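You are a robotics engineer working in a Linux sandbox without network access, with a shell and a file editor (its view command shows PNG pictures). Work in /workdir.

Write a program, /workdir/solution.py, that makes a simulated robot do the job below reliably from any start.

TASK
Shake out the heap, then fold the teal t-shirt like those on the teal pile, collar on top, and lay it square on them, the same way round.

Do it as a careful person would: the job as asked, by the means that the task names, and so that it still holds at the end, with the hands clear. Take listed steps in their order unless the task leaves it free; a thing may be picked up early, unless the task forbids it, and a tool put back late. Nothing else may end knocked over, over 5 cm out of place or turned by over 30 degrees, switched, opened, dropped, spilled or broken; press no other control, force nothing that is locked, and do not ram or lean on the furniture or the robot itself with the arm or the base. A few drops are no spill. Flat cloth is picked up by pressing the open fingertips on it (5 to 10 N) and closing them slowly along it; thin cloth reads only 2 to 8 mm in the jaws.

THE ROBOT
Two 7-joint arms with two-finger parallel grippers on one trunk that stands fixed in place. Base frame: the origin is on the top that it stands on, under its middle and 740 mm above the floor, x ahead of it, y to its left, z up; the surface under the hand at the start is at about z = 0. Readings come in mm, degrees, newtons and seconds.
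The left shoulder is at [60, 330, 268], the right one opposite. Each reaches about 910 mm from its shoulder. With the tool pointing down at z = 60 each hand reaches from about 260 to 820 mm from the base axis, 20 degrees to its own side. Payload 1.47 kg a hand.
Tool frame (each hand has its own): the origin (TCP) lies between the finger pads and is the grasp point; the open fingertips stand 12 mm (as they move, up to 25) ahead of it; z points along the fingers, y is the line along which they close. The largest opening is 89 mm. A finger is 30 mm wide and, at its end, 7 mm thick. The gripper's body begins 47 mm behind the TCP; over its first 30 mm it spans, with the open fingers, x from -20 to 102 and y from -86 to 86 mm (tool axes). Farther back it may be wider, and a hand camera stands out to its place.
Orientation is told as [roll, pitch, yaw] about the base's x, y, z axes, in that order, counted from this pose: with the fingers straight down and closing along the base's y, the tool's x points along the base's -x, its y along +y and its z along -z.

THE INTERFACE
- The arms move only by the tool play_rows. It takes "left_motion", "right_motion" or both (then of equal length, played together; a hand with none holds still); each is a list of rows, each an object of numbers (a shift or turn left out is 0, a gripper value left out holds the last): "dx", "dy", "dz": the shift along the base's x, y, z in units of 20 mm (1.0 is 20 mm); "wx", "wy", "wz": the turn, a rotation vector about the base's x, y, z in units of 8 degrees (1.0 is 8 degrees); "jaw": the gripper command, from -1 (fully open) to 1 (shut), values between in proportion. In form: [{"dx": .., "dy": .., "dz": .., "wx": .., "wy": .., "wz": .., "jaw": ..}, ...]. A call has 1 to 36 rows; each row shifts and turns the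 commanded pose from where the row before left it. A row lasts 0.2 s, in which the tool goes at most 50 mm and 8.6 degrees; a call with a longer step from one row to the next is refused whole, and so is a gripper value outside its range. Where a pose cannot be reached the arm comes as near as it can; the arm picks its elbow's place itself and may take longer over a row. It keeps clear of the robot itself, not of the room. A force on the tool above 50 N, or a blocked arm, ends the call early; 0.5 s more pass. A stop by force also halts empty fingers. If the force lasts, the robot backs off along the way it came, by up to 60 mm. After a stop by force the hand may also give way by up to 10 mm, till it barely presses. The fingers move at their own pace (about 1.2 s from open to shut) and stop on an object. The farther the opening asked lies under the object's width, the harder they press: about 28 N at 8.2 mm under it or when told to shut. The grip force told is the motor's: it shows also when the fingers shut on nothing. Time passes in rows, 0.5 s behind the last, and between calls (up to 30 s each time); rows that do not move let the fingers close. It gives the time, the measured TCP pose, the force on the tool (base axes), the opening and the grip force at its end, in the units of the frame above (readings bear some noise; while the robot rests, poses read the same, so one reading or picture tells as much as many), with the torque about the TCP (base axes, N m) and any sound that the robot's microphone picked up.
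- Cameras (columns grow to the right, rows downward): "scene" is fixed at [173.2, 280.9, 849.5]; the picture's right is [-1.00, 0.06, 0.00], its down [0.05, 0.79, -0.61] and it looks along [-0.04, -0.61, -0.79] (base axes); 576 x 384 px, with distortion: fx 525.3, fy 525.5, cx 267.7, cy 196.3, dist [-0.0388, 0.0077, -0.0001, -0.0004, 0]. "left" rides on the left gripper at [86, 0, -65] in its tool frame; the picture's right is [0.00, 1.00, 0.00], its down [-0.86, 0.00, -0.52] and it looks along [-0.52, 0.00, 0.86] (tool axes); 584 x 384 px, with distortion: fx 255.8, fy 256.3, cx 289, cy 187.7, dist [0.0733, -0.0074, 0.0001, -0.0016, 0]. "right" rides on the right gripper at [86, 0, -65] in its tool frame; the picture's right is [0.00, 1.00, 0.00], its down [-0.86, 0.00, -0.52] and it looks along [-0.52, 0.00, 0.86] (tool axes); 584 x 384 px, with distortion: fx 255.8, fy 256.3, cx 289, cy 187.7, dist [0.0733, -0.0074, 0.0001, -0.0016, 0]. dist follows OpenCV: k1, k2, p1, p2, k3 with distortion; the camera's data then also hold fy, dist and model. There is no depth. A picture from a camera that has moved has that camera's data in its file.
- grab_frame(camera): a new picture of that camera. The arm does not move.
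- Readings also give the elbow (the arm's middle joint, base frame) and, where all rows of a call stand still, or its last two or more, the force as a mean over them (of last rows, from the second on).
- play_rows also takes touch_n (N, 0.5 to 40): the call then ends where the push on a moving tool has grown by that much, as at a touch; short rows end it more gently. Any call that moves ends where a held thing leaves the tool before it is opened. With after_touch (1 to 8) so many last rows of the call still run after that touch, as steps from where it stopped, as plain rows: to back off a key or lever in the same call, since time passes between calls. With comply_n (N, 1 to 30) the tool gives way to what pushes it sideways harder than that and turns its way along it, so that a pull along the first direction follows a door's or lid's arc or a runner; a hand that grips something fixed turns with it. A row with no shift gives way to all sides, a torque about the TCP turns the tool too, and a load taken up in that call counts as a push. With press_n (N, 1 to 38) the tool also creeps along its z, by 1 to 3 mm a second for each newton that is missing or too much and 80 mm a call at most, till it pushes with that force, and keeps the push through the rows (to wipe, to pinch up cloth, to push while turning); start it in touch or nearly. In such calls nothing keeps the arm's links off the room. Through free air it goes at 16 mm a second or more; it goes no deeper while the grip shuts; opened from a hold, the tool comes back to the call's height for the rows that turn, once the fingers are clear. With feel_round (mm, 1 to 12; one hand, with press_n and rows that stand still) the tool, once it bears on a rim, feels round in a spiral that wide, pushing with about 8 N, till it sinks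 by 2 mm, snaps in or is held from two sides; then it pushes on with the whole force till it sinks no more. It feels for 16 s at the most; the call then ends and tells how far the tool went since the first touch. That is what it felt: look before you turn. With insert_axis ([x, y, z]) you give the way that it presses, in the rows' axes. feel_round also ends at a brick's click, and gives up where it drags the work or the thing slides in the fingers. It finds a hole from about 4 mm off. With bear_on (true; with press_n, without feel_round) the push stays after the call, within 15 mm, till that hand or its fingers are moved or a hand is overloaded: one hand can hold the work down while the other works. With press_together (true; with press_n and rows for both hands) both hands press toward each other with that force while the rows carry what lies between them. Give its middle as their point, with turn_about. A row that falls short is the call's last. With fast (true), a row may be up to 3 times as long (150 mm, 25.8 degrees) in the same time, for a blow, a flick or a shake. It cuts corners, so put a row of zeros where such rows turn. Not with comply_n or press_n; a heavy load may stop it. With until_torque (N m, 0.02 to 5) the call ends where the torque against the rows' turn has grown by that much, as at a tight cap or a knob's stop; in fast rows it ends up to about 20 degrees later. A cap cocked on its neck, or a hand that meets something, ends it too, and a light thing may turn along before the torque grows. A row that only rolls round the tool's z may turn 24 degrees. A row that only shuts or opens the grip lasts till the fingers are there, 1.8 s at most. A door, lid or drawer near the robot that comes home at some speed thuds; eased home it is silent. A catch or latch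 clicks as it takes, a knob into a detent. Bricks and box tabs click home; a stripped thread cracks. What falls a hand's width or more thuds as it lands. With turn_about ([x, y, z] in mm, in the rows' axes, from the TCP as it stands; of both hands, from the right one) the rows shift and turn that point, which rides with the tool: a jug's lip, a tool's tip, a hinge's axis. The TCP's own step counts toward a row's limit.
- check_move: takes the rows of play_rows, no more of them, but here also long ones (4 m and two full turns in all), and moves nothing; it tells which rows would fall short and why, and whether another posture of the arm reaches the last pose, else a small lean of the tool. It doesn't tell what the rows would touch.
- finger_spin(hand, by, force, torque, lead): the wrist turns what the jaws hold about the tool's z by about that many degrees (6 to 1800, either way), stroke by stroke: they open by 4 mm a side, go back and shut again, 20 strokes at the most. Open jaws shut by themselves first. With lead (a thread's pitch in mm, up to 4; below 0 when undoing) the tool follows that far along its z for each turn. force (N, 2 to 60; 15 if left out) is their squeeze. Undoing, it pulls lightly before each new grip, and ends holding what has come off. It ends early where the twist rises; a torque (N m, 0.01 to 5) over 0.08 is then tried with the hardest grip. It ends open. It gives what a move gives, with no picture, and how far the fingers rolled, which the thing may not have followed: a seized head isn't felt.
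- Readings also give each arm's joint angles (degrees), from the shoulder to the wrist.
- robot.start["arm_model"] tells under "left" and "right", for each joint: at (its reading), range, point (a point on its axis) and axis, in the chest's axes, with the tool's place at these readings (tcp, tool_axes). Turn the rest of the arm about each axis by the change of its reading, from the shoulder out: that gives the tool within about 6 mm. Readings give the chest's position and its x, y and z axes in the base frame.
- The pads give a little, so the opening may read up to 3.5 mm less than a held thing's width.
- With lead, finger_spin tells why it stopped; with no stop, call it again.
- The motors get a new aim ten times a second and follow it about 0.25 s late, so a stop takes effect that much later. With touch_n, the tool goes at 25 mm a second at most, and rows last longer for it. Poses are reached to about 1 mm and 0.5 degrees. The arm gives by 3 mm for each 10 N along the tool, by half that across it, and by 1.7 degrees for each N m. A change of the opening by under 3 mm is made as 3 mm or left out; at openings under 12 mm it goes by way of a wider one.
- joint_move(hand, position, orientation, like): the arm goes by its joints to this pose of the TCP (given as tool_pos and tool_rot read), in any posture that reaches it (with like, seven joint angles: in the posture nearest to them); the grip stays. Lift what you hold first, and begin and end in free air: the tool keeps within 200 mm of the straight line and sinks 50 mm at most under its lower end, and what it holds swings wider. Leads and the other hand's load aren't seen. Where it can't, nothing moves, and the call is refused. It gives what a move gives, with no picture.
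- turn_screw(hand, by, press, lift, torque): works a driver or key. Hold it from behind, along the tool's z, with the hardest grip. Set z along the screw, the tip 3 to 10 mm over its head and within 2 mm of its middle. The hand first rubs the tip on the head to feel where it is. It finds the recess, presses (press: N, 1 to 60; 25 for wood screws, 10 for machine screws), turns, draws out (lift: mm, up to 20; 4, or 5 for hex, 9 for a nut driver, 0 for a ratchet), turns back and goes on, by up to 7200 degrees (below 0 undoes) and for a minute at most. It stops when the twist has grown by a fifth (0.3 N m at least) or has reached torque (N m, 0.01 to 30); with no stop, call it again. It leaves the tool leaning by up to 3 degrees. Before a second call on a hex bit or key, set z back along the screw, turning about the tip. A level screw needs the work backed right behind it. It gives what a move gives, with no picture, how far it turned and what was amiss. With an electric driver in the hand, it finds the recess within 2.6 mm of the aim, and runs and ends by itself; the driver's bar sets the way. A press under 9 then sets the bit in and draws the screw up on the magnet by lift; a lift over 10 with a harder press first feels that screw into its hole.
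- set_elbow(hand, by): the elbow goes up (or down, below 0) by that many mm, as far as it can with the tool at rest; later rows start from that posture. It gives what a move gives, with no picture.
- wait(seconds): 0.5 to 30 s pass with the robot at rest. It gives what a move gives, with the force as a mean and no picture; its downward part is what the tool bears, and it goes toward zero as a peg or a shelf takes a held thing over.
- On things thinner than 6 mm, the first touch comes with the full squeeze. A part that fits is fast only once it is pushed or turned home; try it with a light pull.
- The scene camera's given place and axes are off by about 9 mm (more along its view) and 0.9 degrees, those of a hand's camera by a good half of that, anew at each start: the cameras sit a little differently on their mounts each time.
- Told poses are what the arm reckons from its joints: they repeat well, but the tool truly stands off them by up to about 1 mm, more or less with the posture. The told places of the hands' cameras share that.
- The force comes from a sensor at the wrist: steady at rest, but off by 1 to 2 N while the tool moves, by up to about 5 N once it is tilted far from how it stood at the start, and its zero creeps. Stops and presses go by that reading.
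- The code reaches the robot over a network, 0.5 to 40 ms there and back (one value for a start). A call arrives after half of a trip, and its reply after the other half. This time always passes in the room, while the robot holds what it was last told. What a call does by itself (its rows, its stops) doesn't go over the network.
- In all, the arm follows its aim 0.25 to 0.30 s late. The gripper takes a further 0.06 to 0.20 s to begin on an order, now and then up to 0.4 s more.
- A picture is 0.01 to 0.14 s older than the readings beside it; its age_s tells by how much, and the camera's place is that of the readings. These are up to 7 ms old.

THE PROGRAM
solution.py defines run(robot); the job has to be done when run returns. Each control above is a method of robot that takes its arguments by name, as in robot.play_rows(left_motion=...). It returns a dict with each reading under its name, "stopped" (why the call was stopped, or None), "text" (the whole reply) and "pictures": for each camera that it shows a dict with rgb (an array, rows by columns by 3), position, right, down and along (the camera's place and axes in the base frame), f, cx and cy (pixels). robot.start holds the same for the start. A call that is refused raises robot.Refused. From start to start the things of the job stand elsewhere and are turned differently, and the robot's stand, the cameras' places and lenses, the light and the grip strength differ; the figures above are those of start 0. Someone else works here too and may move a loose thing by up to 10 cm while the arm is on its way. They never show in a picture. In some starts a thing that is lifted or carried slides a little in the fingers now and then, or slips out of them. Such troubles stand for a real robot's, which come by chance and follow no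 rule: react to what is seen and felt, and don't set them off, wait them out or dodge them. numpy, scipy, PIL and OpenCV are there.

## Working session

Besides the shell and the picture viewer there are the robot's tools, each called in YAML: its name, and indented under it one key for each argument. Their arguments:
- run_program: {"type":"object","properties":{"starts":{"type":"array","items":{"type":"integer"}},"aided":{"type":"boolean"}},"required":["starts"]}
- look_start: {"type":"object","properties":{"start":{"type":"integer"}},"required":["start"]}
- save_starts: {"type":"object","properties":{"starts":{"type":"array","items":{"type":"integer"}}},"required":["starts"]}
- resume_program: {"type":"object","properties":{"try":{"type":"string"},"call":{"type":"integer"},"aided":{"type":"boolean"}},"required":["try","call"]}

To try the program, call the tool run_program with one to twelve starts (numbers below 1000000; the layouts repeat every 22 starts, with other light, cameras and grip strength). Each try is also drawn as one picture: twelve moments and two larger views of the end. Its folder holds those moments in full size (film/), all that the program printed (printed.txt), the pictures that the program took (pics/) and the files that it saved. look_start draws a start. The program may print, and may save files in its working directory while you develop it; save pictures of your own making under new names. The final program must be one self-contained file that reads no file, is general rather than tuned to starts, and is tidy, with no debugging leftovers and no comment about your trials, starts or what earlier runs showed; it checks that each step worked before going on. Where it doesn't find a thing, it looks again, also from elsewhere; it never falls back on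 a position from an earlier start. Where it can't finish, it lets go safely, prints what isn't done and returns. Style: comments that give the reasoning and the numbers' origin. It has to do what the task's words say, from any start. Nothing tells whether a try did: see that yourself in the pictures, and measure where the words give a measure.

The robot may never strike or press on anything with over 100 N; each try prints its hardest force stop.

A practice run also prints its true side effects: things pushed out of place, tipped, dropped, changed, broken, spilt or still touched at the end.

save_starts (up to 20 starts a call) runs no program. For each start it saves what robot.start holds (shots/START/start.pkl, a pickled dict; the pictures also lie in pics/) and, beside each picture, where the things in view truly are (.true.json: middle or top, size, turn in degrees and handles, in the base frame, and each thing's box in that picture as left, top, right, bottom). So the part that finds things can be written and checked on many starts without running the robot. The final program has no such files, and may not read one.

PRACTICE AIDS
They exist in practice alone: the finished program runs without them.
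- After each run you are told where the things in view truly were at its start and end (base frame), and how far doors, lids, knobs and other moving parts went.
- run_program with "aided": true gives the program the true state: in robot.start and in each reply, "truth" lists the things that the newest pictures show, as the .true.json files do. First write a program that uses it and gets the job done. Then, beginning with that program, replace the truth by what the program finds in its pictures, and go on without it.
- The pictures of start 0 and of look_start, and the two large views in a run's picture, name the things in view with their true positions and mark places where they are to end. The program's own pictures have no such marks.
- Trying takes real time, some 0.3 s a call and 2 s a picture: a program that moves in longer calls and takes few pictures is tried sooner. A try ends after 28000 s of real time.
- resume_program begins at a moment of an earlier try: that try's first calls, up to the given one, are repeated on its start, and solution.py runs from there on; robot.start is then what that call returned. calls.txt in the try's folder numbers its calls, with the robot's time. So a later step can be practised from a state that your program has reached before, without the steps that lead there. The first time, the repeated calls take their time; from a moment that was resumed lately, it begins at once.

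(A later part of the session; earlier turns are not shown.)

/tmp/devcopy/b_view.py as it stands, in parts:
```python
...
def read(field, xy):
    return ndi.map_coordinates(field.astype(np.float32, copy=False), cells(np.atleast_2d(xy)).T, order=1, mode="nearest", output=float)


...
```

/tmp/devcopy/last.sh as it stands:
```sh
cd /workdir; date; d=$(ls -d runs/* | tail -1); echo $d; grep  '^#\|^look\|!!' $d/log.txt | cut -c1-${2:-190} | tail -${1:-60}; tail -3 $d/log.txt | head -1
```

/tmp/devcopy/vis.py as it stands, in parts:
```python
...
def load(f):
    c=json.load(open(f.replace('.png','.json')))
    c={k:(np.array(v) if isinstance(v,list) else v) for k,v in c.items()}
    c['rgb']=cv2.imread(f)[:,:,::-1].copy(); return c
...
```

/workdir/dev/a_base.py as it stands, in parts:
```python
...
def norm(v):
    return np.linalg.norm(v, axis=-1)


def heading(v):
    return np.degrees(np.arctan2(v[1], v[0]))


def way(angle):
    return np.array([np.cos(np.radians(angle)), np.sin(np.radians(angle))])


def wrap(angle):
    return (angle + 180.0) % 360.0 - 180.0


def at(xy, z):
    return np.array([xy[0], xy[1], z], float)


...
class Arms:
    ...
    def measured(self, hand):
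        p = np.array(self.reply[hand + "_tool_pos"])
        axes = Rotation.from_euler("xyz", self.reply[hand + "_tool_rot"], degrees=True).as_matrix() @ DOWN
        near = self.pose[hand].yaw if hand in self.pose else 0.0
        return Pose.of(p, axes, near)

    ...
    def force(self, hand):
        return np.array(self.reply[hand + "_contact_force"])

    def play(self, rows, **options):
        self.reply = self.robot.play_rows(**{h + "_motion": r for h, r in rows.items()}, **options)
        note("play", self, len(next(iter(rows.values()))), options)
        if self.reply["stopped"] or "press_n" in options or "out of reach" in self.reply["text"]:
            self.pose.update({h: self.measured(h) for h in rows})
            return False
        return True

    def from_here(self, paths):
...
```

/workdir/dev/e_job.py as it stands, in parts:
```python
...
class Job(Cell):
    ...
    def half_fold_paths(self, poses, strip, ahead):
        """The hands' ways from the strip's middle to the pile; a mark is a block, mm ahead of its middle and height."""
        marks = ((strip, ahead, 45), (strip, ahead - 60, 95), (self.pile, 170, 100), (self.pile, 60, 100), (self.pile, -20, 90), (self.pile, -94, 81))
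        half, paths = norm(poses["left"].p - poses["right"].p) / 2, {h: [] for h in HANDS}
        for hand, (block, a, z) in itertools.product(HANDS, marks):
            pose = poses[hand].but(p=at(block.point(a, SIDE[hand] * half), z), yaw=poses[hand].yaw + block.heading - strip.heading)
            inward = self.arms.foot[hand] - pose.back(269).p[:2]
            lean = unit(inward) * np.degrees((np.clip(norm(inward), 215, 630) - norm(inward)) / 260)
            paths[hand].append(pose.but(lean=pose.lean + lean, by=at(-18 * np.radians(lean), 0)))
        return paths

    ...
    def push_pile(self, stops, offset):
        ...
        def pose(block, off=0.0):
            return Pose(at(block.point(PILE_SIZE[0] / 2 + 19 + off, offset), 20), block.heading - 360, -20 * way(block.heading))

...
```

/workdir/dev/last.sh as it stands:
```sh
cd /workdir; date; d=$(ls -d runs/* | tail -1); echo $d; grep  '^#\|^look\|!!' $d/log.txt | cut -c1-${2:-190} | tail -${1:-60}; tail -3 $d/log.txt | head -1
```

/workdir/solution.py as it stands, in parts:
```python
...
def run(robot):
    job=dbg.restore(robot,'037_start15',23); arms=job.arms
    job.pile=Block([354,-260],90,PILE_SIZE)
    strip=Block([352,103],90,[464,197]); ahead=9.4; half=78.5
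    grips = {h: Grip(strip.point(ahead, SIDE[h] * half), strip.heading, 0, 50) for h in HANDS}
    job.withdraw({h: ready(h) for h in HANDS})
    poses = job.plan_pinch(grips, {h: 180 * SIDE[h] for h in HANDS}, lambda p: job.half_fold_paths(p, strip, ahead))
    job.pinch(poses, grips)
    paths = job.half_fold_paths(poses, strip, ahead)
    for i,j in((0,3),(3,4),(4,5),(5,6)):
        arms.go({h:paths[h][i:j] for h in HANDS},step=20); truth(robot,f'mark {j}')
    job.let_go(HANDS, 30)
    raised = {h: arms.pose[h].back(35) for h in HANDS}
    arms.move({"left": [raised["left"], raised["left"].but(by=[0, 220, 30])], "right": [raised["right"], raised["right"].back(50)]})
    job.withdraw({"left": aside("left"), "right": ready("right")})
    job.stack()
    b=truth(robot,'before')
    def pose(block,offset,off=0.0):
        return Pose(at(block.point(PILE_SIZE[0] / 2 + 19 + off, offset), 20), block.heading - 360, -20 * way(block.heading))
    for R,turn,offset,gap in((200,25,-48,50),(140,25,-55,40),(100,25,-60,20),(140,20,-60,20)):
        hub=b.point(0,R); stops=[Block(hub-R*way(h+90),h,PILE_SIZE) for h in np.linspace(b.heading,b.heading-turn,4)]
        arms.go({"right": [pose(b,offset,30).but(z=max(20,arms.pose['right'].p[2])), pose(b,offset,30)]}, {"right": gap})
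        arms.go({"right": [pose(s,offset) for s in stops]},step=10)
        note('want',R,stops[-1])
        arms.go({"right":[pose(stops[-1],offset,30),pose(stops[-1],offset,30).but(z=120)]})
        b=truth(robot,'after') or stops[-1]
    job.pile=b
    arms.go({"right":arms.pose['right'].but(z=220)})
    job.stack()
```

```bash
cd /workdir; sed -n 152,184p runs/037_start15/calls.txt
```

```text
152 292.3 s play_rows
153 293.6 s joint_move
154 293.6 s grab_frame
155 294.6 s wait
156 295.8 s grab_frame
157 296.1 s check_move
158 299.1 s play_rows
159 302.8 s play_rows
160 306.2 s play_rows
161 307.5 s play_rows
162 308.3 s play_rows
163 311.3 s play_rows
164 318.0 s play_rows
165 319.4 s play_rows
166 319.4 s check_move
167 323.7 s play_rows
168 323.7 s grab_frame
169 323.9 s check_move
170 326.0 s play_rows
171 331.8 s play_rows
172 331.8 s grab_frame
173 335.8 s play_rows
174 338.0 s play_rows
175 345.7 s play_rows
176 347.1 s play_rows
177 348.4 s play_rows
178 350.0 s play_rows
179 350.0 s grab_frame
180 350.1 s check_move
181 352.2 s play_rows
182 353.5 s joint_move
183 353.6 s check_move
184 357.3 s play_rows
```

resume_program:
  try: "037_start15"
  call: 179
  aided: true

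```text
start 15: the program crashed; ended at 392 s after 24 calls; force stops 1, the hardest at 50 N; side effects: tee pile was pushed out of place; bed towel was pushed out of place; picture: runs/039_start15/film.png
truly, at the start (base frame, mm): teal t-shirt middle [220.0, -152.0, 35.0], its own corners (two of the hem, then the upper outer ends) [[245.0, -213.0, 1.0], [197.0, -162.0, 1.0], [230.0, -45.0, 1.0], [259.0, -128.0, 1.0]], the middle of its top edge [241.0, -137.0, 77.0], 17% lying open; towel middle [437.0, -28.0, 27.0], its own corners [[377.0, -28.0, 1.0], [439.0, -98.0, 19.0], [374.0, -50.0, 50.0], [443.0, 95.0, 1.0]], 22% lying open; folded teal t-shirt middle [235.0, -498.0, 31.0], turned -93.0 degrees; folded teal t-shirt middle [244.0, -498.0, 10.0], turned -96.0 degrees; winder leaflet middle [635.0, -243.0, 133.0], turned -90.0 degrees; box leaflet middle [635.0, 207.0, 133.0], turned -90.0 degrees
truly, at the end (base frame, mm): teal t-shirt middle [345.0, -264.0, 53.0], its own corners (two of the hem, then the upper outer ends) [[290.0, -151.0, 31.0], [394.0, -156.0, 26.0], [299.0, -225.0, 73.0], [318.0, -266.0, 50.0]], the middle of its top edge [344.0, -150.0, 36.0], 27% lying open; folded teal t-shirt middle [347.0, -281.0, 10.0], turned 0.0 degrees; winder leaflet middle [635.0, -243.0, 133.0], turned -90.0 degrees; towel middle [384.0, 448.0, 20.0], its own corners [[303.0, 498.0, 1.0], [375.0, 365.0, 6.0], [336.0, 418.0, 43.0], [407.0, 561.0, 1.0]], 25% lying open; box leaflet middle [635.0, 207.0, 133.0], turned -90.0 degrees
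Traceback (most recent call last):
  File "solution.py", line 35, in run
    arms.go({"right": [pose(b,offset,30).but(z=max(20,arms.pose['right'].p[2])), pose(b,offset,30)]}, {"right": gap})
    ~~~~~~~^^^^^^^^^^^^^^^^^^^^^^^^^^^^^^^^^^^^^^^^^^^^^^^^^^^^^^^^^^^^^^^^^^^^^^^^^^^^^^^^^^^^^^^^^^^^^^^^^^^^^^^^^^
  File "/workdir/dev/a_base.py", line 255, in go
    raise Trouble("a move ended early: " + (self.reply["stopped"] or "out of reach"))
a_base.Trouble: a move ended early: stopped in row 32 (right hand): the force on the tool passed its limit at 50 N (the readings are from after the stop); the commanded pose is now the measured one
```

```bash
cd /workdir; bash dev/last.sh 80 220 | grep -v '^look'; grep '^\[' runs/039_start15/log.txt | head -3
```

```text
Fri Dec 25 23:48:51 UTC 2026
runs/039_start15
# pinch {'left': <[274. 112.  31.] 180 [-0.  0.]>, 'right': <[430. 112.  34.] -180 [-12.  -0.]>}
# T mark 3 [([347.0, -251.0], 89.0), ([353.0, -260.0], 92.0)]
# T mark 4 [([347.0, -251.0], 89.0), ([353.0, -260.0], 92.0)]
# T mark 5 [([347.0, -251.0], 89.0), ([353.0, -260.0], 92.0)]
# T mark 6 [([347.0, -281.0], 90.0), ([352.0, -296.0], 92.0)]
# stack <[ 350. -278.] 91.5 [249. 209.]> fill 0.97 out 10 gear [-22.4  -8.9] <[ 354. -260.] 90.0 [222. 197.]> 33.0
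# T before [([347.0, -281.0], 90.0), ([352.0, -296.0], 92.0)]
  !!  ['stopped in row 32 (right hand): the force on the tool passed its limit at 50 N (the readings are from after the stop); the commanded pose is now the measured one']
     l <[330. 400. 400.] 90 [ -0. -20.]> F [0.1, 0.0, 0.2] gap 88.8 0.0 [-31, -30, 0, 117, 18, 103, -118]
[133|354.2|c3] play 7 {}
[134|355.5|c4] swing [ 14. -47.  -0. 145.   0.  82. -76.]
[142|359.9|c6] play 15 {}
```

```bash
cd /workdir; sed -i 's/(self.pile, -20, 90), (self.pile, -94, 81))/(self.pile, -20, 100), (self.pile, -94, 94))/' dev/e_job.py
python - <<'E'
s=open('/workdir/solution.py').read()
s=s.replace("for i,j in((0,3),(3,4),(4,5),(5,6)):","for i,j in((0,6),):")
s=s.replace("off, offset), 20), block","off, offset), 34), block").replace("z=max(20,","z=max(34,")
open('/workdir/solution.py','w').write(s)
E
```

```text
(no output)
```

resume_program:
  try: "037_start15"
  call: 179
  aided: true

```text
start 15: the program ran to its end; ended at 420 s after 36 calls; force stops 0; side effects: tee pile was pushed out of place; bed towel was pushed out of place; fair tee is still touched; picture: runs/040_start15/film.png
truly, at the start (base frame, mm): teal t-shirt middle [220.0, -152.0, 35.0], its own corners (two of the hem, then the upper outer ends) [[245.0, -213.0, 1.0], [197.0, -162.0, 1.0], [230.0, -45.0, 1.0], [259.0, -128.0, 1.0]], the middle of its top edge [241.0, -137.0, 77.0], 17% lying open; towel middle [437.0, -28.0, 27.0], its own corners [[377.0, -28.0, 1.0], [439.0, -98.0, 19.0], [374.0, -50.0, 50.0], [443.0, 95.0, 1.0]], 22% lying open; folded teal t-shirt middle [235.0, -498.0, 31.0], turned -93.0 degrees; folded teal t-shirt middle [244.0, -498.0, 10.0], turned -96.0 degrees; winder leaflet middle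 [635.0, -243.0, 133.0], turned -90.0 degrees; box leaflet middle [635.0, 207.0, 133.0], turned -90.0 degrees
truly, at the end (base frame, mm): teal t-shirt middle [168.0, -471.0, 54.0], its own corners (two of the hem, then the upper outer ends) [[264.0, -396.0, 52.0], [287.0, -497.0, 49.0], [199.0, -416.0, 70.0], [158.0, -449.0, 50.0]], the middle of its top edge [288.0, -444.0, 45.0], 27% lying open; folded teal t-shirt middle [182.0, -478.0, 31.0], turned -77.0 degrees; folded teal t-shirt middle [191.0, -465.0, 10.0], turned -80.0 degrees; towel middle [384.0, 448.0, 20.0], its own corners [[303.0, 498.0, 1.0], [375.0, 365.0, 6.0], [336.0, 418.0, 43.0], [407.0, 561.0, 1.0]], 25% lying open
```

```bash
cd /workdir; bash dev/last.sh 80 220 | grep -v '^look'; grep -v '^     l' runs/040_start15/log.txt | cut -c1-150 | tail -60; python dev/top.py 040:15:24,-1 -c 2
```

```text
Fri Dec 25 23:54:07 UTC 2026
runs/040_start15
# pinch {'left': <[274. 112.  31.] 180 [-0.  0.]>, 'right': <[430. 112.  34.] -180 [-12.  -0.]>}
# T mark 6 [([347.0, -251.0], 89.0), ([353.0, -260.0], 92.0)]
# stack <[ 347. -265.] 90.0 [233. 208.]> fill 0.99 out 11 gear [-33.6  -8.3] <[ 354. -260.] 90.0 [222. 197.]> 17.5
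# T before [([347.0, -251.0], 89.0), ([353.0, -260.0], 92.0)]
# want 200 <[ 327. -335.] 64.0 [222. 197.]>
# T after [([335.0, -349.0], 70.0), ([336.0, -358.0], 73.0)]
# want 140 <[ 302. -400.] 45.0 [222. 197.]>
# T after [([297.0, -413.0], 50.0), ([299.0, -423.0], 52.0)]
# want 100 <[ 263. -439.] 25.0 [222. 197.]>
# T after [([249.0, -453.0], 29.0), ([245.0, -461.0], 32.0)]
# want 140 <[ 203. -469.] 9.0 [222. 197.]>
# T after [([191.0, -465.0], 10.0), ([182.0, -478.0], 13.0)]
# stack <[ 174. -476.] 11.0 [234. 207.]> fill 0.99 out 7 gear [-36.1  -6.6] <[ 191. -465.] 10.0 [222. 197.]> 26.75
     r <[ 197. -425.  376.] -270 [ -0. -31.]> F [-0.1, 0.1, -0.2] gap 88.4 0.1 [-48, -80, 21, 146, -2, 92, 49]
[86|371.9|c8] play 27 {}
     r <[ 432. -355.   91.] -180 [-12.  -0.]> F [-0.7, 0.4, 0.3] gap 6.0 13.1 [-18, 3, 14, 136, -2, 53, -2]
look 23 c9 [[284, -160, 51], [388, -155, 48], [292, -228, 70], [320, -274, 50]] neck [336.0, -145.0, 45.0] 0.26
# T mark 6 [([347.0, -251.0], 89.0), ([353.0, -260.0], 92.0)]
[98|374.1|c10] play 1 {}
     r <[ 432. -355.   91.] -180 [-12.  -0.]> F [-0.4, 0.2, 0.3] gap 30.0 0.1 [-18, 3, 14, 136, -2, 53, -2]
[103|376.6|c11] play 6 {}
     r <[ 449. -355.  174.] -180 [-12.  -0.]> F [-0.8, 0.0, 0.2] gap 30.0 0.0 [-17, -2, 14, 127, 0, 67, -3]
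[105|380.6|c13] play 17 {}
     r <[ 298. -272.  286.] -90 [ 0. -0.]> F [-0.2, 0.0, -0.2] gap 88.8 0.1 [2, -48, 8, 146, 6, 82, -83]
[106|384.3|c14] swing [ -31.  -30.   -0.  117.   18.  103. -118.]
     r <[ 298. -271.  286.] -90 [ 0. -0.]> F [-0.2, 0.1, 0.1] gap 88.8 0.1 [2, -48, 8, 146, 6, 82, -83]
[107|385.8|c15] play 4 {}
     r <[ 353. -301.  376.] -90 [ 0. 31.]> F [-0.7, 0.1, 0.5] gap 88.8 0.0 [5, -35, -17, 127, 21, 91, -98]
look 24 c16 [[284, -160, 51], [388, -155, 48], [292, -228, 70], [320, -274, 50]] neck [336.0, -145.0, 45.0] 0.27
# stack <[ 347. -265.] 90.0 [233. 208.]> fill 0.99 out 11 gear [-33.6  -8.3] <[ 354. -260.] 90.0 [222. 197.]> 17.5
look 25 c17 [[284, -160, 51], [388, -155, 48], [292, -228, 70], [320, -274, 50]] neck [336.0, -145.0, 45.0] 0.27
# T before [([347.0, -251.0], 89.0), ([353.0, -260.0], 92.0)]
[113|393.1|c18] play 32 {}
     r <[396. -93.  30.] -271 [ -1. -20.]> F [-0.4, 1.0, 0.7] gap 50.0 0.1 [-76, -40, 117, 127, 27, 51, 113]
[133|397.2|c19] play 18 {}
     r <[ 425. -239.   33.] -296 [-10. -18.]> F [-0.5, 4.7, 8.1] gap 50.8 2.7 [-90, -40, 111, 133, 30, 52, 114]
# want 200 <[ 327. -335.] 64.0 [222. 197.]>
[135|398.4|c20] play 3 {}
     r <[ 438. -214.  116.] -296 [ -9. -18.]> F [-0.1, 0.6, 0.7] gap 50.0 0.0 [-80, -35, 98, 127, 22, 64, 119]
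look 26 c21 [[305, -242, 51], [404, -271, 49], [290, -309, 70], [301, -361, 50]] neck [359.0, -245.0, 45.0] 0.28
# T after [([335.0, -349.0], 70.0), ([336.0, -358.0], 73.0)]
[136|400.1|c22] play 3 {}
     r <[ 439. -218.   30.] -290 [ -7. -19.]> F [-0.4, 0.3, 0.5] gap 40.0 0.0 [-91, -40, 114, 131, 28, 51, 112]
[153|403.9|c23] play 16 {}
     r <[ 432. -346.   34.] -315 [-15. -14.]> F [1.3, 4.7, 8.5] gap 40.8 1.9 [-105, -41, 109, 134, 33, 54, 115]
# want 140 <[ 302. -400.] 45.0 [222. 197.]>
[154|405.0|c24] play 3 {}
     r <[ 452. -326.  116.] -315 [-14. -14.]> F [-0.5, 0.4, 0.3] gap 40.0 0.1 [-96, -37, 96, 127, 24, 66, 120]
look 27 c25 [[310, -303, 51], [393, -365, 49], [273, -360, 70], [265, -413, 50]] neck [360.0, -324.0, 45.0] 0.28
# T after [([297.0, -413.0], 50.0), ([299.0, -423.0], 52.0)]
[156|406.7|c26] play 3 {}
     r <[ 444. -329.   31.] -310 [-13. -15.]> F [-0.7, -0.1, 0.3] gap 20.0 0.0 [-105, -40, 112, 132, 31, 52, 114]
[171|409.8|c27] play 12 {}
     r <[ 403. -439.   31.] -335 [-18.  -8.]> F [-0.1, 0.6, 0.1] gap 20.0 0.1 [-118, -42, 108, 136, 35, 55, 117]
# want 100 <[ 263. -439.] 25.0 [222. 197.]>
[173|410.9|c28] play 3 {}
     r <[ 431. -426.  117.] -335 [-18.  -8.]> F [-0.7, 0.2, 0.1] gap 20.0 0.1 [-110, -38, 95, 128, 26, 68, 122]
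look 28 c29 [[297, -355, 52], [352, -442, 49], [242, -395, 70], [215, -441, 50]] neck [335.0, -392.0, 45.0] 0.28
# T after [([249.0, -453.0], 29.0), ([245.0, -461.0], 32.0)]
[174|412.2|c30] play 3 {}
     r <[ 415. -428.   31.] -331 [-18.  -9.]> F [-0.4, 0.3, 0.7] gap 20.0 0.0 [-118, -41, 109, 134, 34, 54, 116]
[190|415.4|c31] play 13 {}
     r <[ 338. -507.   30.] -351 [-20.  -3.]> F [0.2, 0.4, 1.5] gap 20.0 0.0 [-126, -41, 103, 142, 36, 54, 117]
# want 140 <[ 203. -469.] 9.0 [222. 197.]>
[195|416.5|c32] play 3 {}
     r <[ 368. -503.  117.] -351 [-19.  -3.]> F [-0.5, 0.4, 0.5] gap 20.0 0.0 [-116, -38, 88, 134, 27, 67, 122]
look 29 c33 [[264, -396, 52], [287, -497, 49], [199, -416, 70], [158, -449, 50]] neck [288.0, -444.0, 45.0] 0.27
# T after [([191.0, -465.0], 10.0), ([182.0, -478.0], 13.0)]
[201|417.7|c34] play 3 {}
     r <[ 368. -503.  217.] -351 [-19.  -3.]> F [-0.3, 0.2, 0.3] gap 20.0 0.1 [-108, -38, 72, 126, 21, 82, 122]
[213|420.4|c35] play 11 {}
     r <[ 197. -425.  376.] -270 [ -0. -31.]> F [-0.1, 0.1, -0.2] gap 88.4 0.1 [-48, -80, 21, 146, -2, 92, 49]
look 30 c36 [[264, -396, 52], [287, -497, 49], [199, -416, 70], [158, -449, 50]] neck [288.0, -444.0, 45.0] 0.27
# stack <[ 174. -476.] 11.0 [234. 207.]> fill 0.99 out 7 gear [-36.1  -6.6] <[ 191. -465.] 10.0 [222. 197.]> 26.75
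```

View /workdir/pics/a.png

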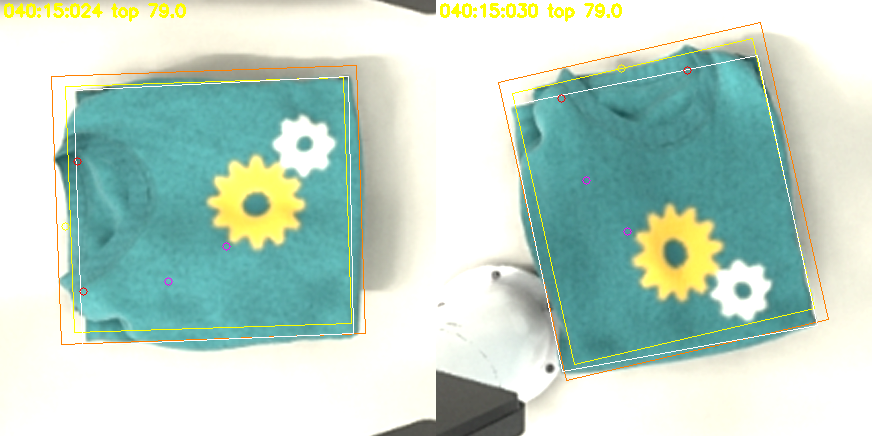

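```bash
cd /workdir/dev; python - <<'E'
import pickle,json,glob,numpy as np
for k in range(22):
    T={}
    for f in glob.glob(f'/workdir/shots/{k}/pics/*.true.json'):
        t=json.load(open(f)); t=t if isinstance(t,list) else t.get('things',t)
        for q in t:
            T[q['name']+str(int(q['centre'][2]//20) if 'folded' in q['name'] else '')]=q
    print(k,[(n[:6],q['centre'][:2],q.get('yaw'),q.get('size') if 'leaf' in n else '') for n,q in sorted(T.items()) if 'folded' in n or 'leaf' in n])
print(pickle.load(open('piles.pkl','rb')))
E
```

```text
0 [('box le', [585.0, 257.0], -90.0, [420.0, 193.0, 265.0]), ('folded', [96.0, -517.0], -86.0, ''), ('folded', [84.0, -526.0], -84.0, ''), ('winder', [585.0, -193.0], -90.0, [420.0, 193.0, 265.0])]
1 [('folded', [256.0, -538.0], -97.0, ''), ('folded', [247.0, -537.0], -95.0, ''), ('winder', [585.0, -193.0], -90.0, [420.0, 193.0, 265.0])]
2 [('box le', [535.0, 207.0], -90.0, [420.0, 193.0, 265.0]), ('folded', [99.0, -522.0], -90.0, ''), ('folded', [90.0, -528.0], -88.0, ''), ('winder', [535.0, -243.0], -90.0, [420.0, 193.0, 265.0])]
3 [('box le', [635.0, 107.0], -90.0, [420.0, 193.0, 265.0]), ('folded', [180.0, -557.0], -68.0, ''), ('folded', [172.0, -565.0], -66.0, ''), ('winder', [635.0, -343.0], -90.0, [420.0, 193.0, 265.0])]
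4 [('box le', [635.0, 107.0], -90.0, [420.0, 193.0, 265.0]), ('folded', [184.0, -561.0], -119.0, ''), ('folded', [174.0, -565.0], -117.0, ''), ('winder', [635.0, -343.0], -90.0, [420.0, 193.0, 265.0])]
5 [('box le', [635.0, 307.0], -90.0, [420.0, 193.0, 265.0]), ('folded', [288.0, -411.0], -68.0, ''), ('folded', [280.0, -420.0], -66.0, ''), ('winder', [635.0, -143.0], -90.0, [420.0, 193.0, 265.0])]
6 [('box le', [535.0, 207.0], -90.0, [420.0, 193.0, 265.0]), ('folded', [101.0, -559.0], -83.0, ''), ('folded', [90.0, -571.0], -80.0, ''), ('winder', [535.0, -243.0], -90.0, [420.0, 193.0, 265.0])]
7 [('box le', [635.0, 307.0], -90.0, [420.0, 193.0, 265.0]), ('folded', [296.0, -355.0], -88.0, ''), ('folded', [284.0, -364.0], -85.0, ''), ('winder', [635.0, -143.0], -90.0, [420.0, 193.0, 265.0])]
8 [('box le', [585.0, 257.0], -90.0, [420.0, 193.0, 265.0]), ('folded', [159.0, -521.0], -90.0, ''), ('folded', [149.0, -527.0], -87.0, ''), ('winder', [585.0, -193.0], -90.0, [420.0, 193.0, 265.0])]
9 [('box le', [635.0, 207.0], -90.0, [420.0, 193.0, 265.0]), ('folded', [275.0, -510.0], -100.0, ''), ('folded', [266.0, -506.0], -98.0, ''), ('winder', [635.0, -243.0], -90.0, [420.0, 193.0, 265.0])]
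10 [('box le', [535.0, 207.0], -90.0, [420.0, 193.0, 265.0]), ('folded', [119.0, -544.0], -119.0, ''), ('folded', [109.0, -548.0], -116.0, ''), ('winder', [535.0, -243.0], -90.0, [420.0, 193.0, 265.0])]
11 [('box le', [635.0, 207.0], -90.0, [420.0, 193.0, 265.0]), ('folded', [275.0, -508.0], -110.0, ''), ('folded', [266.0, -508.0], -107.0, ''), ('winder', [635.0, -243.0], -90.0, [420.0, 193.0, 265.0])]
12 [('box le', [635.0, 107.0], -90.0, [420.0, 193.0, 265.0]), ('folded', [225.0, -558.0], -84.0, ''), ('folded', [214.0, -569.0], -81.0, ''), ('winder', [635.0, -343.0], -90.0, [420.0, 193.0, 265.0])]
13 [('box le', [535.0, 207.0], -90.0, [420.0, 193.0, 265.0]), ('folded', [106.0, -538.0], -60.0, ''), ('folded', [101.0, -546.0], -58.0, ''), ('winder', [535.0, -243.0], -90.0, [420.0, 193.0, 265.0])]
14 [('folded', [252.0, -504.0], -100.0, ''), ('folded', [243.0, -501.0], -97.0, ''), ('winder', [635.0, -243.0], -90.0, [420.0, 193.0, 265.0])]
15 [('box le', [635.0, 207.0], -90.0, [420.0, 193.0, 265.0]), ('folded', [244.0, -498.0], -96.0, ''), ('folded', [235.0, -498.0], -93.0, ''), ('winder', [635.0, -243.0], -90.0, [420.0, 193.0, 265.0])]
16 [('box le', [535.0, 207.0], -90.0, [420.0, 193.0, 265.0]), ('folded', [144.0, -526.0], -87.0, ''), ('folded', [131.0, -534.0], -85.0, ''), ('winder', [535.0, -243.0], -90.0, [420.0, 193.0, 265.0])]
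17 [('box le', [635.0, 107.0], -90.0, [420.0, 193.0, 265.0]), ('folded', [189.0, -569.0], -118.0, ''), ('folded', [179.0, -574.0], -115.0, ''), ('winder', [635.0, -343.0], -90.0, [420.0, 193.0, 265.0])]
18 [('folded', [248.0, -539.0], -123.0, ''), ('folded', [238.0, -542.0], -120.0, ''), ('winder', [635.0, -243.0], -90.0, [420.0, 193.0, 265.0])]
19 [('box le', [535.0, 207.0], -90.0, [420.0, 193.0, 265.0]), ('winder', [535.0, -243.0], -90.0, [420.0, 193.0, 265.0])]
20 [('box le', [635.0, 307.0], -90.0, [420.0, 193.0, 265.0]), ('folded', [303.0, -419.0], -95.0, ''), ('folded', [294.0, -419.0], -93.0, ''), ('winder', [635.0, -143.0], -90.0, [420.0, 193.0, 265.0])]
21 [('box le', [635.0, 307.0], -90.0, [420.0, 193.0, 265.0]), ('folded', [295.0, -453.0], -72.0, ''), ('folded', [287.0, -464.0], -69.0, ''), ('winder', [635.0, -143.0], -90.0, [420.0, 193.0, 265.0])]
{0: (array([  84., -526.]), 6.0, 489, -695), 1: (array([ 247., -537.]), -5.0, 489, -695), 2: (array([  90., -528.]), 2.0, 439, -745), 3: (array([ 172., -565.]), 24.0, 539, -845), 4: (array([ 174., -565.]), -27.0, 539, -845), 5: (array([ 280., -420.]), 24.0, 539, -645), 6: (array([  90., -571.]), 10.0, 439, -745), 7: (array([ 284., -364.]), 5.0, 539, -645), 8: (array([ 149., -527.]), 3.0, 489, -695), 9: (array([ 266., -506.]), -8.0, 539, -745), 10: (array([ 109., -548.]), -26.0, 439, -745), 11: (array([ 266., -508.]), -17.0, 539, -745), 12: (array([ 214., -569.]), 9.0, 539, -845), 13: (array([ 101., -546.]), 32.0, 439, -745), 14: (array([ 243., -501.]), -7.0, 539, -745), 15: (array([ 235., -498.]), -3.0, 539, -745), 16: (array([ 131., -534.]), 5.0, 439, -745), 17: (array([ 179., -574.]), -25.0, 539, -845), 18: (array([ 238., -542.]), -30.0, 539, -745), 19: (array([  67., -551.]), 5.0, 439, -745), 20: (array([ 294., -419.]),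 -3.0, 539, -645), 21: (array([ 287., -464.]), 21.0, 539, -645)}
```

```bash
cd /workdir/dev; python - <<'E'
s=open('a_base.py').read()
s=s.replace('''        if self.reply["stopped"] or "press_n" in options or "out of reach" in self.reply["text"]:
            self.pose.update({h: self.measured(h) for h in rows})
            return False
        return True
''','''        done = not self.reply["stopped"] and "out of reach" not in self.reply["text"]
        self.pose.update({h: self.measured(h) for h in rows if not done or "press_n" in options or norm(self.force(h)) < 3})
        return done
''')
open('a_base.py','w').write(s)

s=open('c_shape.py').read()
s+='''

# A push: the face (in degrees from the collar's), its length, and its bend as a part of the tightest.
PUSHES = np.array(list(itertools.product((0, 90, 180, 270), (20, 45, 75, 110), (-1, -0.5, 0, 0.5, 1))))
PUSH_RADIUS = 165.0
PILE_HALF = np.array([122.0, 107.0])


def pushed(piles, pushes, part):
    """Piles (x, y, heading) after that part of their pushes, where the TCP then is, and the pushed face's heading."""
    face, length, bend = pushes.T
    turn = np.degrees(part * length * bend / PUSH_RADIUS)
    normal = piles[:, 2] + face + turn
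    middle = piles[:, :2] - (part * length * way(normal - turn / 2)).T
    tcp = middle + ((np.where(face % 180, *PILE_HALF[::-1]) + 20) * way(normal) + 62 * bend * way(normal + 90)).T
    return np.c_[middle, piles[:, 2] + turn], tcp, normal


def extent(headings):
    """How far piles with these headings reach from their middles along x and y."""
    cos, sin = np.abs(way(headings))
    return PILE_HALF @ [cos, sin], PILE_HALF @ [sin, cos]


def first_pushes(pile, home, foot, far):
    """The pushes that begin the best series of up to five toward home, best first; none if nothing is to be gained."""
    wall = min(home[1] - extent(home[2])[1] - 35, -600)

    def miss(piles):
        return np.hypot(norm(piles[:, :2] - home[:2]), 1.5 * (piles[:, 2] - home[2]))

    def cramped(piles, tcp, normal):
        to_foot, (half_x, half_y) = foot - piles[:, :2], extent(piles[:, 2])
        local = np.abs([(to_foot * way(piles[:, 2] + turn).T).sum(1) for turn in (0, 90)]).T
        wrist = tcp + 75 * way(normal).T
        wound = wrap(normal - heading((tcp - foot).T) + 180)
        return np.max([np.zeros(len(piles)), 75 - norm(np.maximum(local - PILE_HALF, 0)), piles[:, 0] + half_x - far,
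                       wall - piles[:, 1] + half_y, wall + 60 - wrist[:, 1], tcp[:, 0] + 60 - far,
                       210 - norm(wrist - foot), 190 - norm(tcp - foot), np.abs(wound) - 160], axis=0)

    piles, costs, firsts, best = pile[None], np.zeros(1), None, np.full(len(PUSHES), np.inf)
    for _ in range(5):
        old, push = np.divmod(np.arange(len(piles) * len(PUSHES)), len(PUSHES))
        steps = [pushed(piles[old], PUSHES[push], part) for part in (0, 0.5, 1)]
        piles, costs = steps[-1][0], costs[old] + 5 + 3 * sum(cramped(*step) for step in steps)
        firsts = push if firsts is None else firsts[old]
        np.minimum.at(best, firsts, costs + miss(piles))
        keep = np.argsort(costs + 0.3 * miss(piles))[:2000]
        piles, costs, firsts = piles[keep], costs[keep], firsts[keep]
    return [PUSHES[i] for i in np.argsort(best) if best[i] < miss(pile[None])[0] - 4]
'''
open('c_shape.py','w').write(s)
E
cat > t_push.py <<'E'
import pickle,time,sys
from c_shape import *
np.set_printoptions(suppress=True,precision=0,legacy='1.25')
P=pickle.load(open('piles.pkl','rb')); rng=np.random.default_rng(int(sys.argv[1])); foot=np.array([60,-330.])
for k,(xy,h,far,wall) in P.items():
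    home=np.r_[xy,h]; x=float(np.clip(xy[0]+130*(1-way(h)[1]),292,far-150)); p=np.array([x,-258,90.]); seq=[]; t=time.time(); lo=0;col=999
    for i in range(10):
        est=p+rng.normal(0,[4,4,1.5]); c=first_pushes(est,home,foot,far)
        if not c: break
        u=c[0]; seq.append(tuple(u.tolist())); a=u*[1,1,rng.uniform(.75,1.05)]+[0,rng.normal(0,6),rng.normal(0,.05)]
        q,tcp,n=pushed(p[None],a[None],1); p=q[0]; lo=min(lo,(tcp+56*way(n).T)[0,1]-60)
    print(k,home,x,'err',p-home,f'{(time.time()-t)/(i+1):.1f}s','wall gap',int(lo-wall),' '.join(f'{int(a)}/{int(b)}/{c}' for a,b,c in seq))
E
python t_push.py 0
```

```text
0 [  84. -526.    6.] 292.0 err [-16.  -6.   2.] 0.7s wall gap 38 0/75/-0.5 0/110/-0.5 0/110/-1.0 0/75/-1.0 180/45/0.0 0/45/-1.0 0/20/1.0 0/20/0.5
1 [ 247. -537.   -5.] 339.0 err [-89.  -4.   5.] 0.7s wall gap 63 0/75/-0.5 0/75/0.0 0/75/-1.0 0/20/-1.0 0/45/-1.0 180/75/-0.5 0/20/1.0 0/20/-0.5 0/75/-1.0 0/45/-0.5
2 [  90. -528.    2.] 289.0 err [  1. -11.   7.] 0.8s wall gap 129 0/110/-0.5 0/75/-0.5 0/110/-1.0 0/75/-1.0
3 [ 172. -565.   24.] 292.0 err [-5. -1. -2.] 0.7s wall gap 220 0/110/0.0 0/75/-1.0 0/110/-0.5 0/75/-0.5 180/45/-1.0 0/45/0.0
4 [ 174. -565.  -27.] 363.0187649661411 err [5. 6. 1.] 0.7s wall gap 108 0/110/0.5 180/45/-1.0 0/20/1.0 0/110/-1.0 0/20/-0.5 0/110/-1.0 180/45/-1.0 0/75/-1.0 0/75/-1.0 90/20/-1.0
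5 [ 280. -420.   24.] 357.12423640014595 err [-4.  9.  4.] 0.7s wall gap 90 0/75/-0.5 180/20/-1.0 0/110/-1.0
6 [  90. -571.   10.] 289.0 err [-9. -1.  1.] 0.6s wall gap 62 0/110/-0.5 0/110/-0.5 180/20/0.0 0/75/0.0 0/75/-1.0 180/20/-0.5 0/45/-1.0
7 [ 284. -364.    5.] 389.0 err [-10.  -5.  -3.] 0.6s wall gap 155 180/20/1.0 180/20/-0.5 180/75/-0.5 0/110/-0.5 0/110/-1.0 90/45/-1.0
8 [ 149. -527.    3.] 292.0 err [82. 13. 45.] 0.6s wall gap 236 0/45/0.5 0/110/-0.5 0/110/-1.0
9 [ 266. -506.   -8.] 389.0 err [10. -8.  3.] 0.6s wall gap 122 180/45/-1.0 0/45/0.5 0/110/-0.5 0/110/-1.0 180/20/0.0 90/75/-1.0 0/20/-1.0 0/45/-0.5
10 [ 109. -548.  -26.] 289.0 err [ 99. -24.  20.] 0.6s wall gap 55 0/110/-0.5 0/110/-1.0 0/110/-0.5 0/75/-1.0 180/110/0.5 0/20/0.0 0/110/-1.0 180/75/0.0 180/75/0.0 180/20/1.0
11 [ 266. -508.  -17.] 389.0 err [20. -9.  1.] 0.7s wall gap 45 180/20/-1.0 0/110/-0.5 180/20/0.5 0/45/-0.5 0/75/-1.0 90/110/-1.0 0/20/-1.0 0/20/-1.0
12 [ 214. -569.    9.] 323.66351954477 err [ 0. -3.  1.] 0.6s wall gap 211 0/110/0.0 0/110/-1.0 0/75/-1.0 0/75/-1.0 180/20/-1.0
13 [ 101. -546.   32.] 289.0 err [-9. -7. -5.] 0.8s wall gap 104 0/45/0.0 0/45/-1.0 0/110/-0.5 180/20/-0.5 0/110/-0.5 180/20/-1.0 0/75/0.0 0/20/0.5 0/20/0.0
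14 [ 243. -501.   -7.] 388.8430146426692 err [-5.  4. 10.] 0.8s wall gap 145 180/20/-0.5 0/110/-0.5 0/75/-0.5 0/45/-1.0 0/45/-1.0 180/45/-0.5 0/75/-1.0
15 [ 235. -498.   -3.] 371.80367431158265 err [ 5. -1.  1.] 0.6s wall gap 146 0/110/-1.0 0/75/-1.0 180/20/0.0 90/75/-1.0 0/20/0.5 0/75/-0.5
16 [ 131. -534.    5.] 289.0 err [ 6.  0. -0.] 0.7s wall gap 109 0/110/-0.5 0/110/-0.5 0/75/-1.0 180/20/-0.5 0/75/-0.5 0/45/-0.5 180/20/-0.5 180/75/0.5
17 [ 179. -574.  -25.] 363.9403740262909 err [-2.  4.  5.] 0.7s wall gap 120 0/75/0.5 0/110/-1.0 0/20/-1.0 0/110/-1.0 0/110/-1.0 180/110/0.0 0/110/-0.5
18 [ 238. -542.  -30.] 389.0 err [10.  5.  3.] 0.7s wall gap 132 0/45/-1.0 0/45/-0.5 0/110/-1.0 0/110/-0.5 180/110/0.0 270/75/-1.0 90/75/-1.0 90/45/-0.5 90/75/0.0
19 [  67. -551.    5.] 289.0 err [19. -6.  5.] 0.7s wall gap 109 0/110/-0.5 0/110/-0.5 0/45/-0.5 0/110/-1.0
20 [ 294. -419.   -3.] 389.0 err [ 7. -3. 12.] 0.7s wall gap 254 180/110/0.5 0/45/-1.0 180/75/-0.5 0/75/-1.0 0/20/0.5 0/110/-1.0 90/110/-0.5
21 [ 287. -464.   21.] 370.412166559111 err [-5.  1.  2.] 0.8s wall gap 0 0/110/-0.5 0/75/-1.0 0/110/-1.0 180/20/0.5 180/75/0.0 0/45/0.0
```

```bash
cd /workdir/dev; python - <<'E'
s=open('c_shape.py').read()
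a=s.index("    piles, costs, firsts, best = pile[None]")
s=s[:a]+'''    piles, costs, firsts, best = pile[None], np.zeros(1), None, np.full(len(PUSHES), np.inf)
    for _ in range(6):
        old, push = np.divmod(np.arange(len(piles) * len(PUSHES)), len(PUSHES))
        steps = [pushed(piles[old], PUSHES[push], part) for part in (0, 1)]
        piles, costs = steps[-1][0], costs[old] + 7 + sum(cramped(*step) for step in steps)
        firsts = push if firsts is None else firsts[old]
        np.minimum.at(best, firsts, costs + miss(piles))
        order = np.argsort(costs + 0.1 * miss(piles))
        order = order[costs[order] + 7 < best.min() - 14]
        keep = order[np.sort(np.unique(np.round(piles[order] / [16, 16, 8]) @ [1, 1e3, 1e6], return_index=True)[1])][:4000]
        piles, costs, firsts = piles[keep], costs[keep], firsts[keep]
    return [PUSHES[i] for i in np.argsort(best) if best[i] < miss(pile[None])[0]]
'''
s=s.replace("return np.hypot(norm(piles[:, :2] - home[:2]), 1.5 * (piles[:, 2] - home[2]))","return np.hypot(14, np.hypot(norm(piles[:, :2] - home[:2]), 1.6 * (piles[:, 2] - home[2])))")
s=s.replace("(20, 45, 75, 110), (-1","(30, 55, 85, 120), (-1").replace("PUSH_RADIUS = 165.0","PUSH_RADIUS = 175.0")
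open('c_shape.py','w').write(s)
E
sed -i 's/rng.uniform(.75,1.05)/rng.uniform(.8,1.15)/' t_push.py; python t_push.py 0 > /tmp/p0 & python t_push.py 1 > /tmp/p1; wait; cat /tmp/p0 /tmp/p1
```

```text
0 [  84. -526.    6.] 292.0 err [-8.  6.  2.] 0.1s wall gap 92 0/120/-0.5 0/120/-1.0 0/120/-0.5 0/30/-1.0
1 [ 247. -537.   -5.] 339.0 err [-9. -8.  7.] 0.3s wall gap 40 0/120/-0.5 0/120/-0.5 0/120/-1.0 0/30/-1.0 180/120/0.0
2 [  90. -528.    2.] 289.0 err [-0. -8. -4.] 0.0s wall gap 73 0/85/-0.5 0/120/-0.5 0/55/-1.0 0/120/-1.0
3 [ 172. -565.   24.] 292.0 err [2. 2. 4.] 0.1s wall gap 256 0/120/0.0 0/85/-1.0 0/85/-0.5 0/55/-1.0
4 [ 174. -565.  -27.] 363.0187649661411 err [11.  1.  3.] 0.5s wall gap 78 0/120/-1.0 0/55/1.0 0/55/0.5 0/120/-1.0 0/55/-1.0 180/120/-0.5 0/55/-1.0 0/55/-0.5
5 [ 280. -420.   24.] 357.12423640014595 err [-3. -5.  8.] 0.2s wall gap 213 0/55/-0.5 0/55/-1.0 0/85/-1.0
6 [  90. -571.   10.] 289.0 err [ 11. -21.   4.] 0.1s wall gap 76 0/120/-0.5 0/85/0.0 180/30/0.0 0/120/-0.5 0/120/-1.0
7 [ 284. -364.    5.] 389.0 err [2. 5. 5.] 0.4s wall gap 156 180/85/0.5 180/55/0.0 0/120/-0.5 0/120/-1.0 270/85/-0.5 90/120/-0.5
8 [ 149. -527.    3.] 292.0 err [  4. -12.   8.] 0.1s wall gap 73 0/120/0.0 0/120/-1.0 180/30/-1.0 0/30/0.0 0/120/-1.0
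9 [ 266. -506.   -8.] 389.0 err [-8. 11. -1.] 0.2s wall gap 104 0/120/-1.0 270/120/-0.5 90/120/-0.5 90/120/0.0 0/55/-1.0
10 [ 109. -548.  -26.] 289.0 err [-16.  -5.  14.] 0.4s wall gap 50 0/85/-0.5 0/120/-1.0 0/120/-0.5 0/120/-1.0 180/85/0.0
11 [ 266. -508.  -17.] 389.0 err [ 10. -26.   4.] 0.3s wall gap 103 0/30/-1.0 0/120/-1.0 0/30/-0.5 90/120/-1.0 0/30/0.0
12 [ 214. -569.    9.] 323.66351954477 err [-5.  4.  4.] 0.2s wall gap 200 0/85/0.5 0/85/-1.0 0/120/-1.0 0/85/-1.0
13 [ 101. -546.   32.] 289.0 err [ 10. -17.   7.] 0.1s wall gap 246 0/120/-0.5 0/120/-1.0 0/120/0.0
14 [ 243. -501.   -7.] 388.8430146426692 err [-3. -7.  9.] 0.2s wall gap 168 0/85/-0.5 0/120/-1.0 0/85/-1.0 90/30/-1.0
15 [ 235. -498.   -3.] 371.80367431158265 err [14. -2.  1.] 0.2s wall gap 181 0/55/-1.0 0/120/-1.0 90/85/-1.0 0/55/0.0
16 [ 131. -534.    5.] 289.0 err [4. 0. 2.] 0.0s wall gap 77 0/85/-0.5 0/120/-0.5 0/55/-0.5 0/120/-1.0 180/55/0.5
17 [ 179. -574.  -25.] 363.9403740262909 err [-3. -8.  5.] 0.5s wall gap 144 0/55/-1.0 0/120/0.0 0/85/0.0 0/85/-1.0 180/85/-0.5 0/120/-1.0 90/30/-1.0
18 [ 238. -542.  -30.] 389.0 err [-1. -1.  2.] 0.5s wall gap 22 0/120/-0.5 0/120/-1.0 180/30/0.0 90/120/-1.0 0/120/-0.5
19 [  67. -551.    5.] 289.0 err [15. -0. -3.] 0.1s wall gap 73 0/120/-0.5 0/120/-0.5 0/30/-1.0 0/120/-1.0
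20 [ 294. -419.   -3.] 389.0 err [9. 2. 4.] 0.2s wall gap 152 180/55/-0.5 0/120/-0.5 0/55/-1.0 270/120/-0.5 90/120/-0.5 90/55/-1.0
21 [ 287. -464.   21.] 370.412166559111 err [-13.   1.   6.] 0.0s wall gap 151 0/120/-0.5 0/120/-1.0
0 [  84. -526.    6.] 292.0 err [-12. -17.   1.] 0.1s wall gap 45 0/55/-0.5 0/120/-0.5 0/85/-1.0 0/120/-1.0 180/30/0.5 0/30/0.0
1 [ 247. -537.   -5.] 339.0 err [  5. -12.   5.] 0.2s wall gap 20 0/120/-0.5 0/30/0.5 0/120/-1.0 0/30/-1.0 180/30/-1.0 0/30/0.0 0/85/-1.0 180/85/0.0
2 [  90. -528.    2.] 289.0 err [-5. -1.  2.] 0.0s wall gap 118 0/85/-0.5 0/120/-0.5 0/85/-1.0 0/85/-1.0
3 [ 172. -565.   24.] 292.0 err [-1. -9. -1.] 0.1s wall gap 227 0/120/0.0 0/120/-0.5 0/120/-1.0
4 [ 174. -565.  -27.] 363.0187649661411 err [-2.  8.  1.] 0.5s wall gap 123 0/120/0.0 0/120/-1.0 0/120/-1.0 180/55/0.0 180/55/0.5 0/120/-1.0 90/30/-0.5
5 [ 280. -420.   24.] 357.12423640014595 err [-1.  9. 16.] 0.0s wall gap 265 0/55/-1.0 0/120/-1.0
6 [  90. -571.   10.] 289.0 err [ 4. -7. -2.] 0.1s wall gap 72 0/55/0.0 0/120/-0.5 0/120/-1.0 0/85/-1.0 0/55/0.0
7 [ 284. -364.    5.] 389.0 err [ 4. -2.  1.] 0.1s wall gap 129 0/120/-1.0 270/120/-0.5 270/30/-1.0 90/55/-1.0 90/55/-0.5
8 [ 149. -527.    3.] 292.0 err [-2.  4.  1.] 0.1s wall gap 30 0/85/0.0 0/120/-1.0 0/85/-1.0 0/120/-1.0 180/55/0.5
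9 [ 266. -506.   -8.] 389.0 err [ 3. -2.  4.] 0.3s wall gap 111 0/55/-0.5 0/120/-1.0 0/55/-1.0 90/55/-1.0 0/30/-1.0
10 [ 109. -548.  -26.] 289.0 err [ 1. -7.  3.] 0.4s wall gap 30 0/85/-0.5 0/120/-0.5 0/120/-1.0 0/120/-1.0 180/85/0.0
11 [ 266. -508.  -17.] 389.0 err [-6. -2. -2.] 0.3s wall gap 212 0/30/-1.0 0/120/-1.0 270/120/-0.5 90/55/-1.0 90/120/-0.5 90/30/-0.5 90/30/-0.5
12 [ 214. -569.    9.] 323.66351954477 err [-3. 15.  1.] 0.2s wall gap 202 0/85/0.5 0/85/-0.5 0/85/-1.0 180/30/-1.0 0/30/0.0 0/120/-1.0
13 [ 101. -546.   32.] 289.0 err [-7. -3.  3.] 0.0s wall gap 251 0/120/-0.5 0/120/-1.0 0/120/0.0
14 [ 243. -501.   -7.] 388.8430146426692 err [12. -5. -3.] 0.3s wall gap 111 0/30/-1.0 0/120/-1.0 0/55/-1.0 90/85/-1.0 0/30/-0.5
15 [ 235. -498.   -3.] 371.80367431158265 err [ 12. -16.  -3.] 0.3s wall gap 143 0/120/-1.0 0/55/-1.0 90/120/-1.0 0/85/0.0
16 [ 131. -534.    5.] 289.0 err [-10. -20.   3.] 0.0s wall gap 115 0/120/0.0 0/120/-1.0 0/120/-1.0 180/30/-0.5 0/55/-0.5
17 [ 179. -574.  -25.] 363.9403740262909 err [-5.  8. -7.] 0.4s wall gap 115 0/120/-0.5 0/55/0.0 0/120/-0.5 0/85/-1.0 180/120/0.0 0/120/-1.0 90/55/-0.5
18 [ 238. -542.  -30.] 389.0 err [-8. 13. -2.] 0.4s wall gap 188 0/30/-1.0 0/30/-0.5 0/120/-1.0 270/120/-0.5 90/85/-0.5 90/120/-1.0 90/30/0.5
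19 [  67. -551.    5.] 289.0 err [-5. -8. -1.] 0.1s wall gap 71 0/120/-0.5 0/120/-0.5 0/55/0.0 0/120/-1.0
20 [ 294. -419.   -3.] 389.0 err [12. 14.  1.] 0.2s wall gap 123 180/85/-0.5 0/30/0.0 0/120/-0.5 0/55/-1.0 270/85/-0.5 90/120/-1.0
21 [ 287. -464.   21.] 370.412166559111 err [-7. -7. 14.] 0.0s wall gap 179 0/120/-0.5 0/120/-1.0
```

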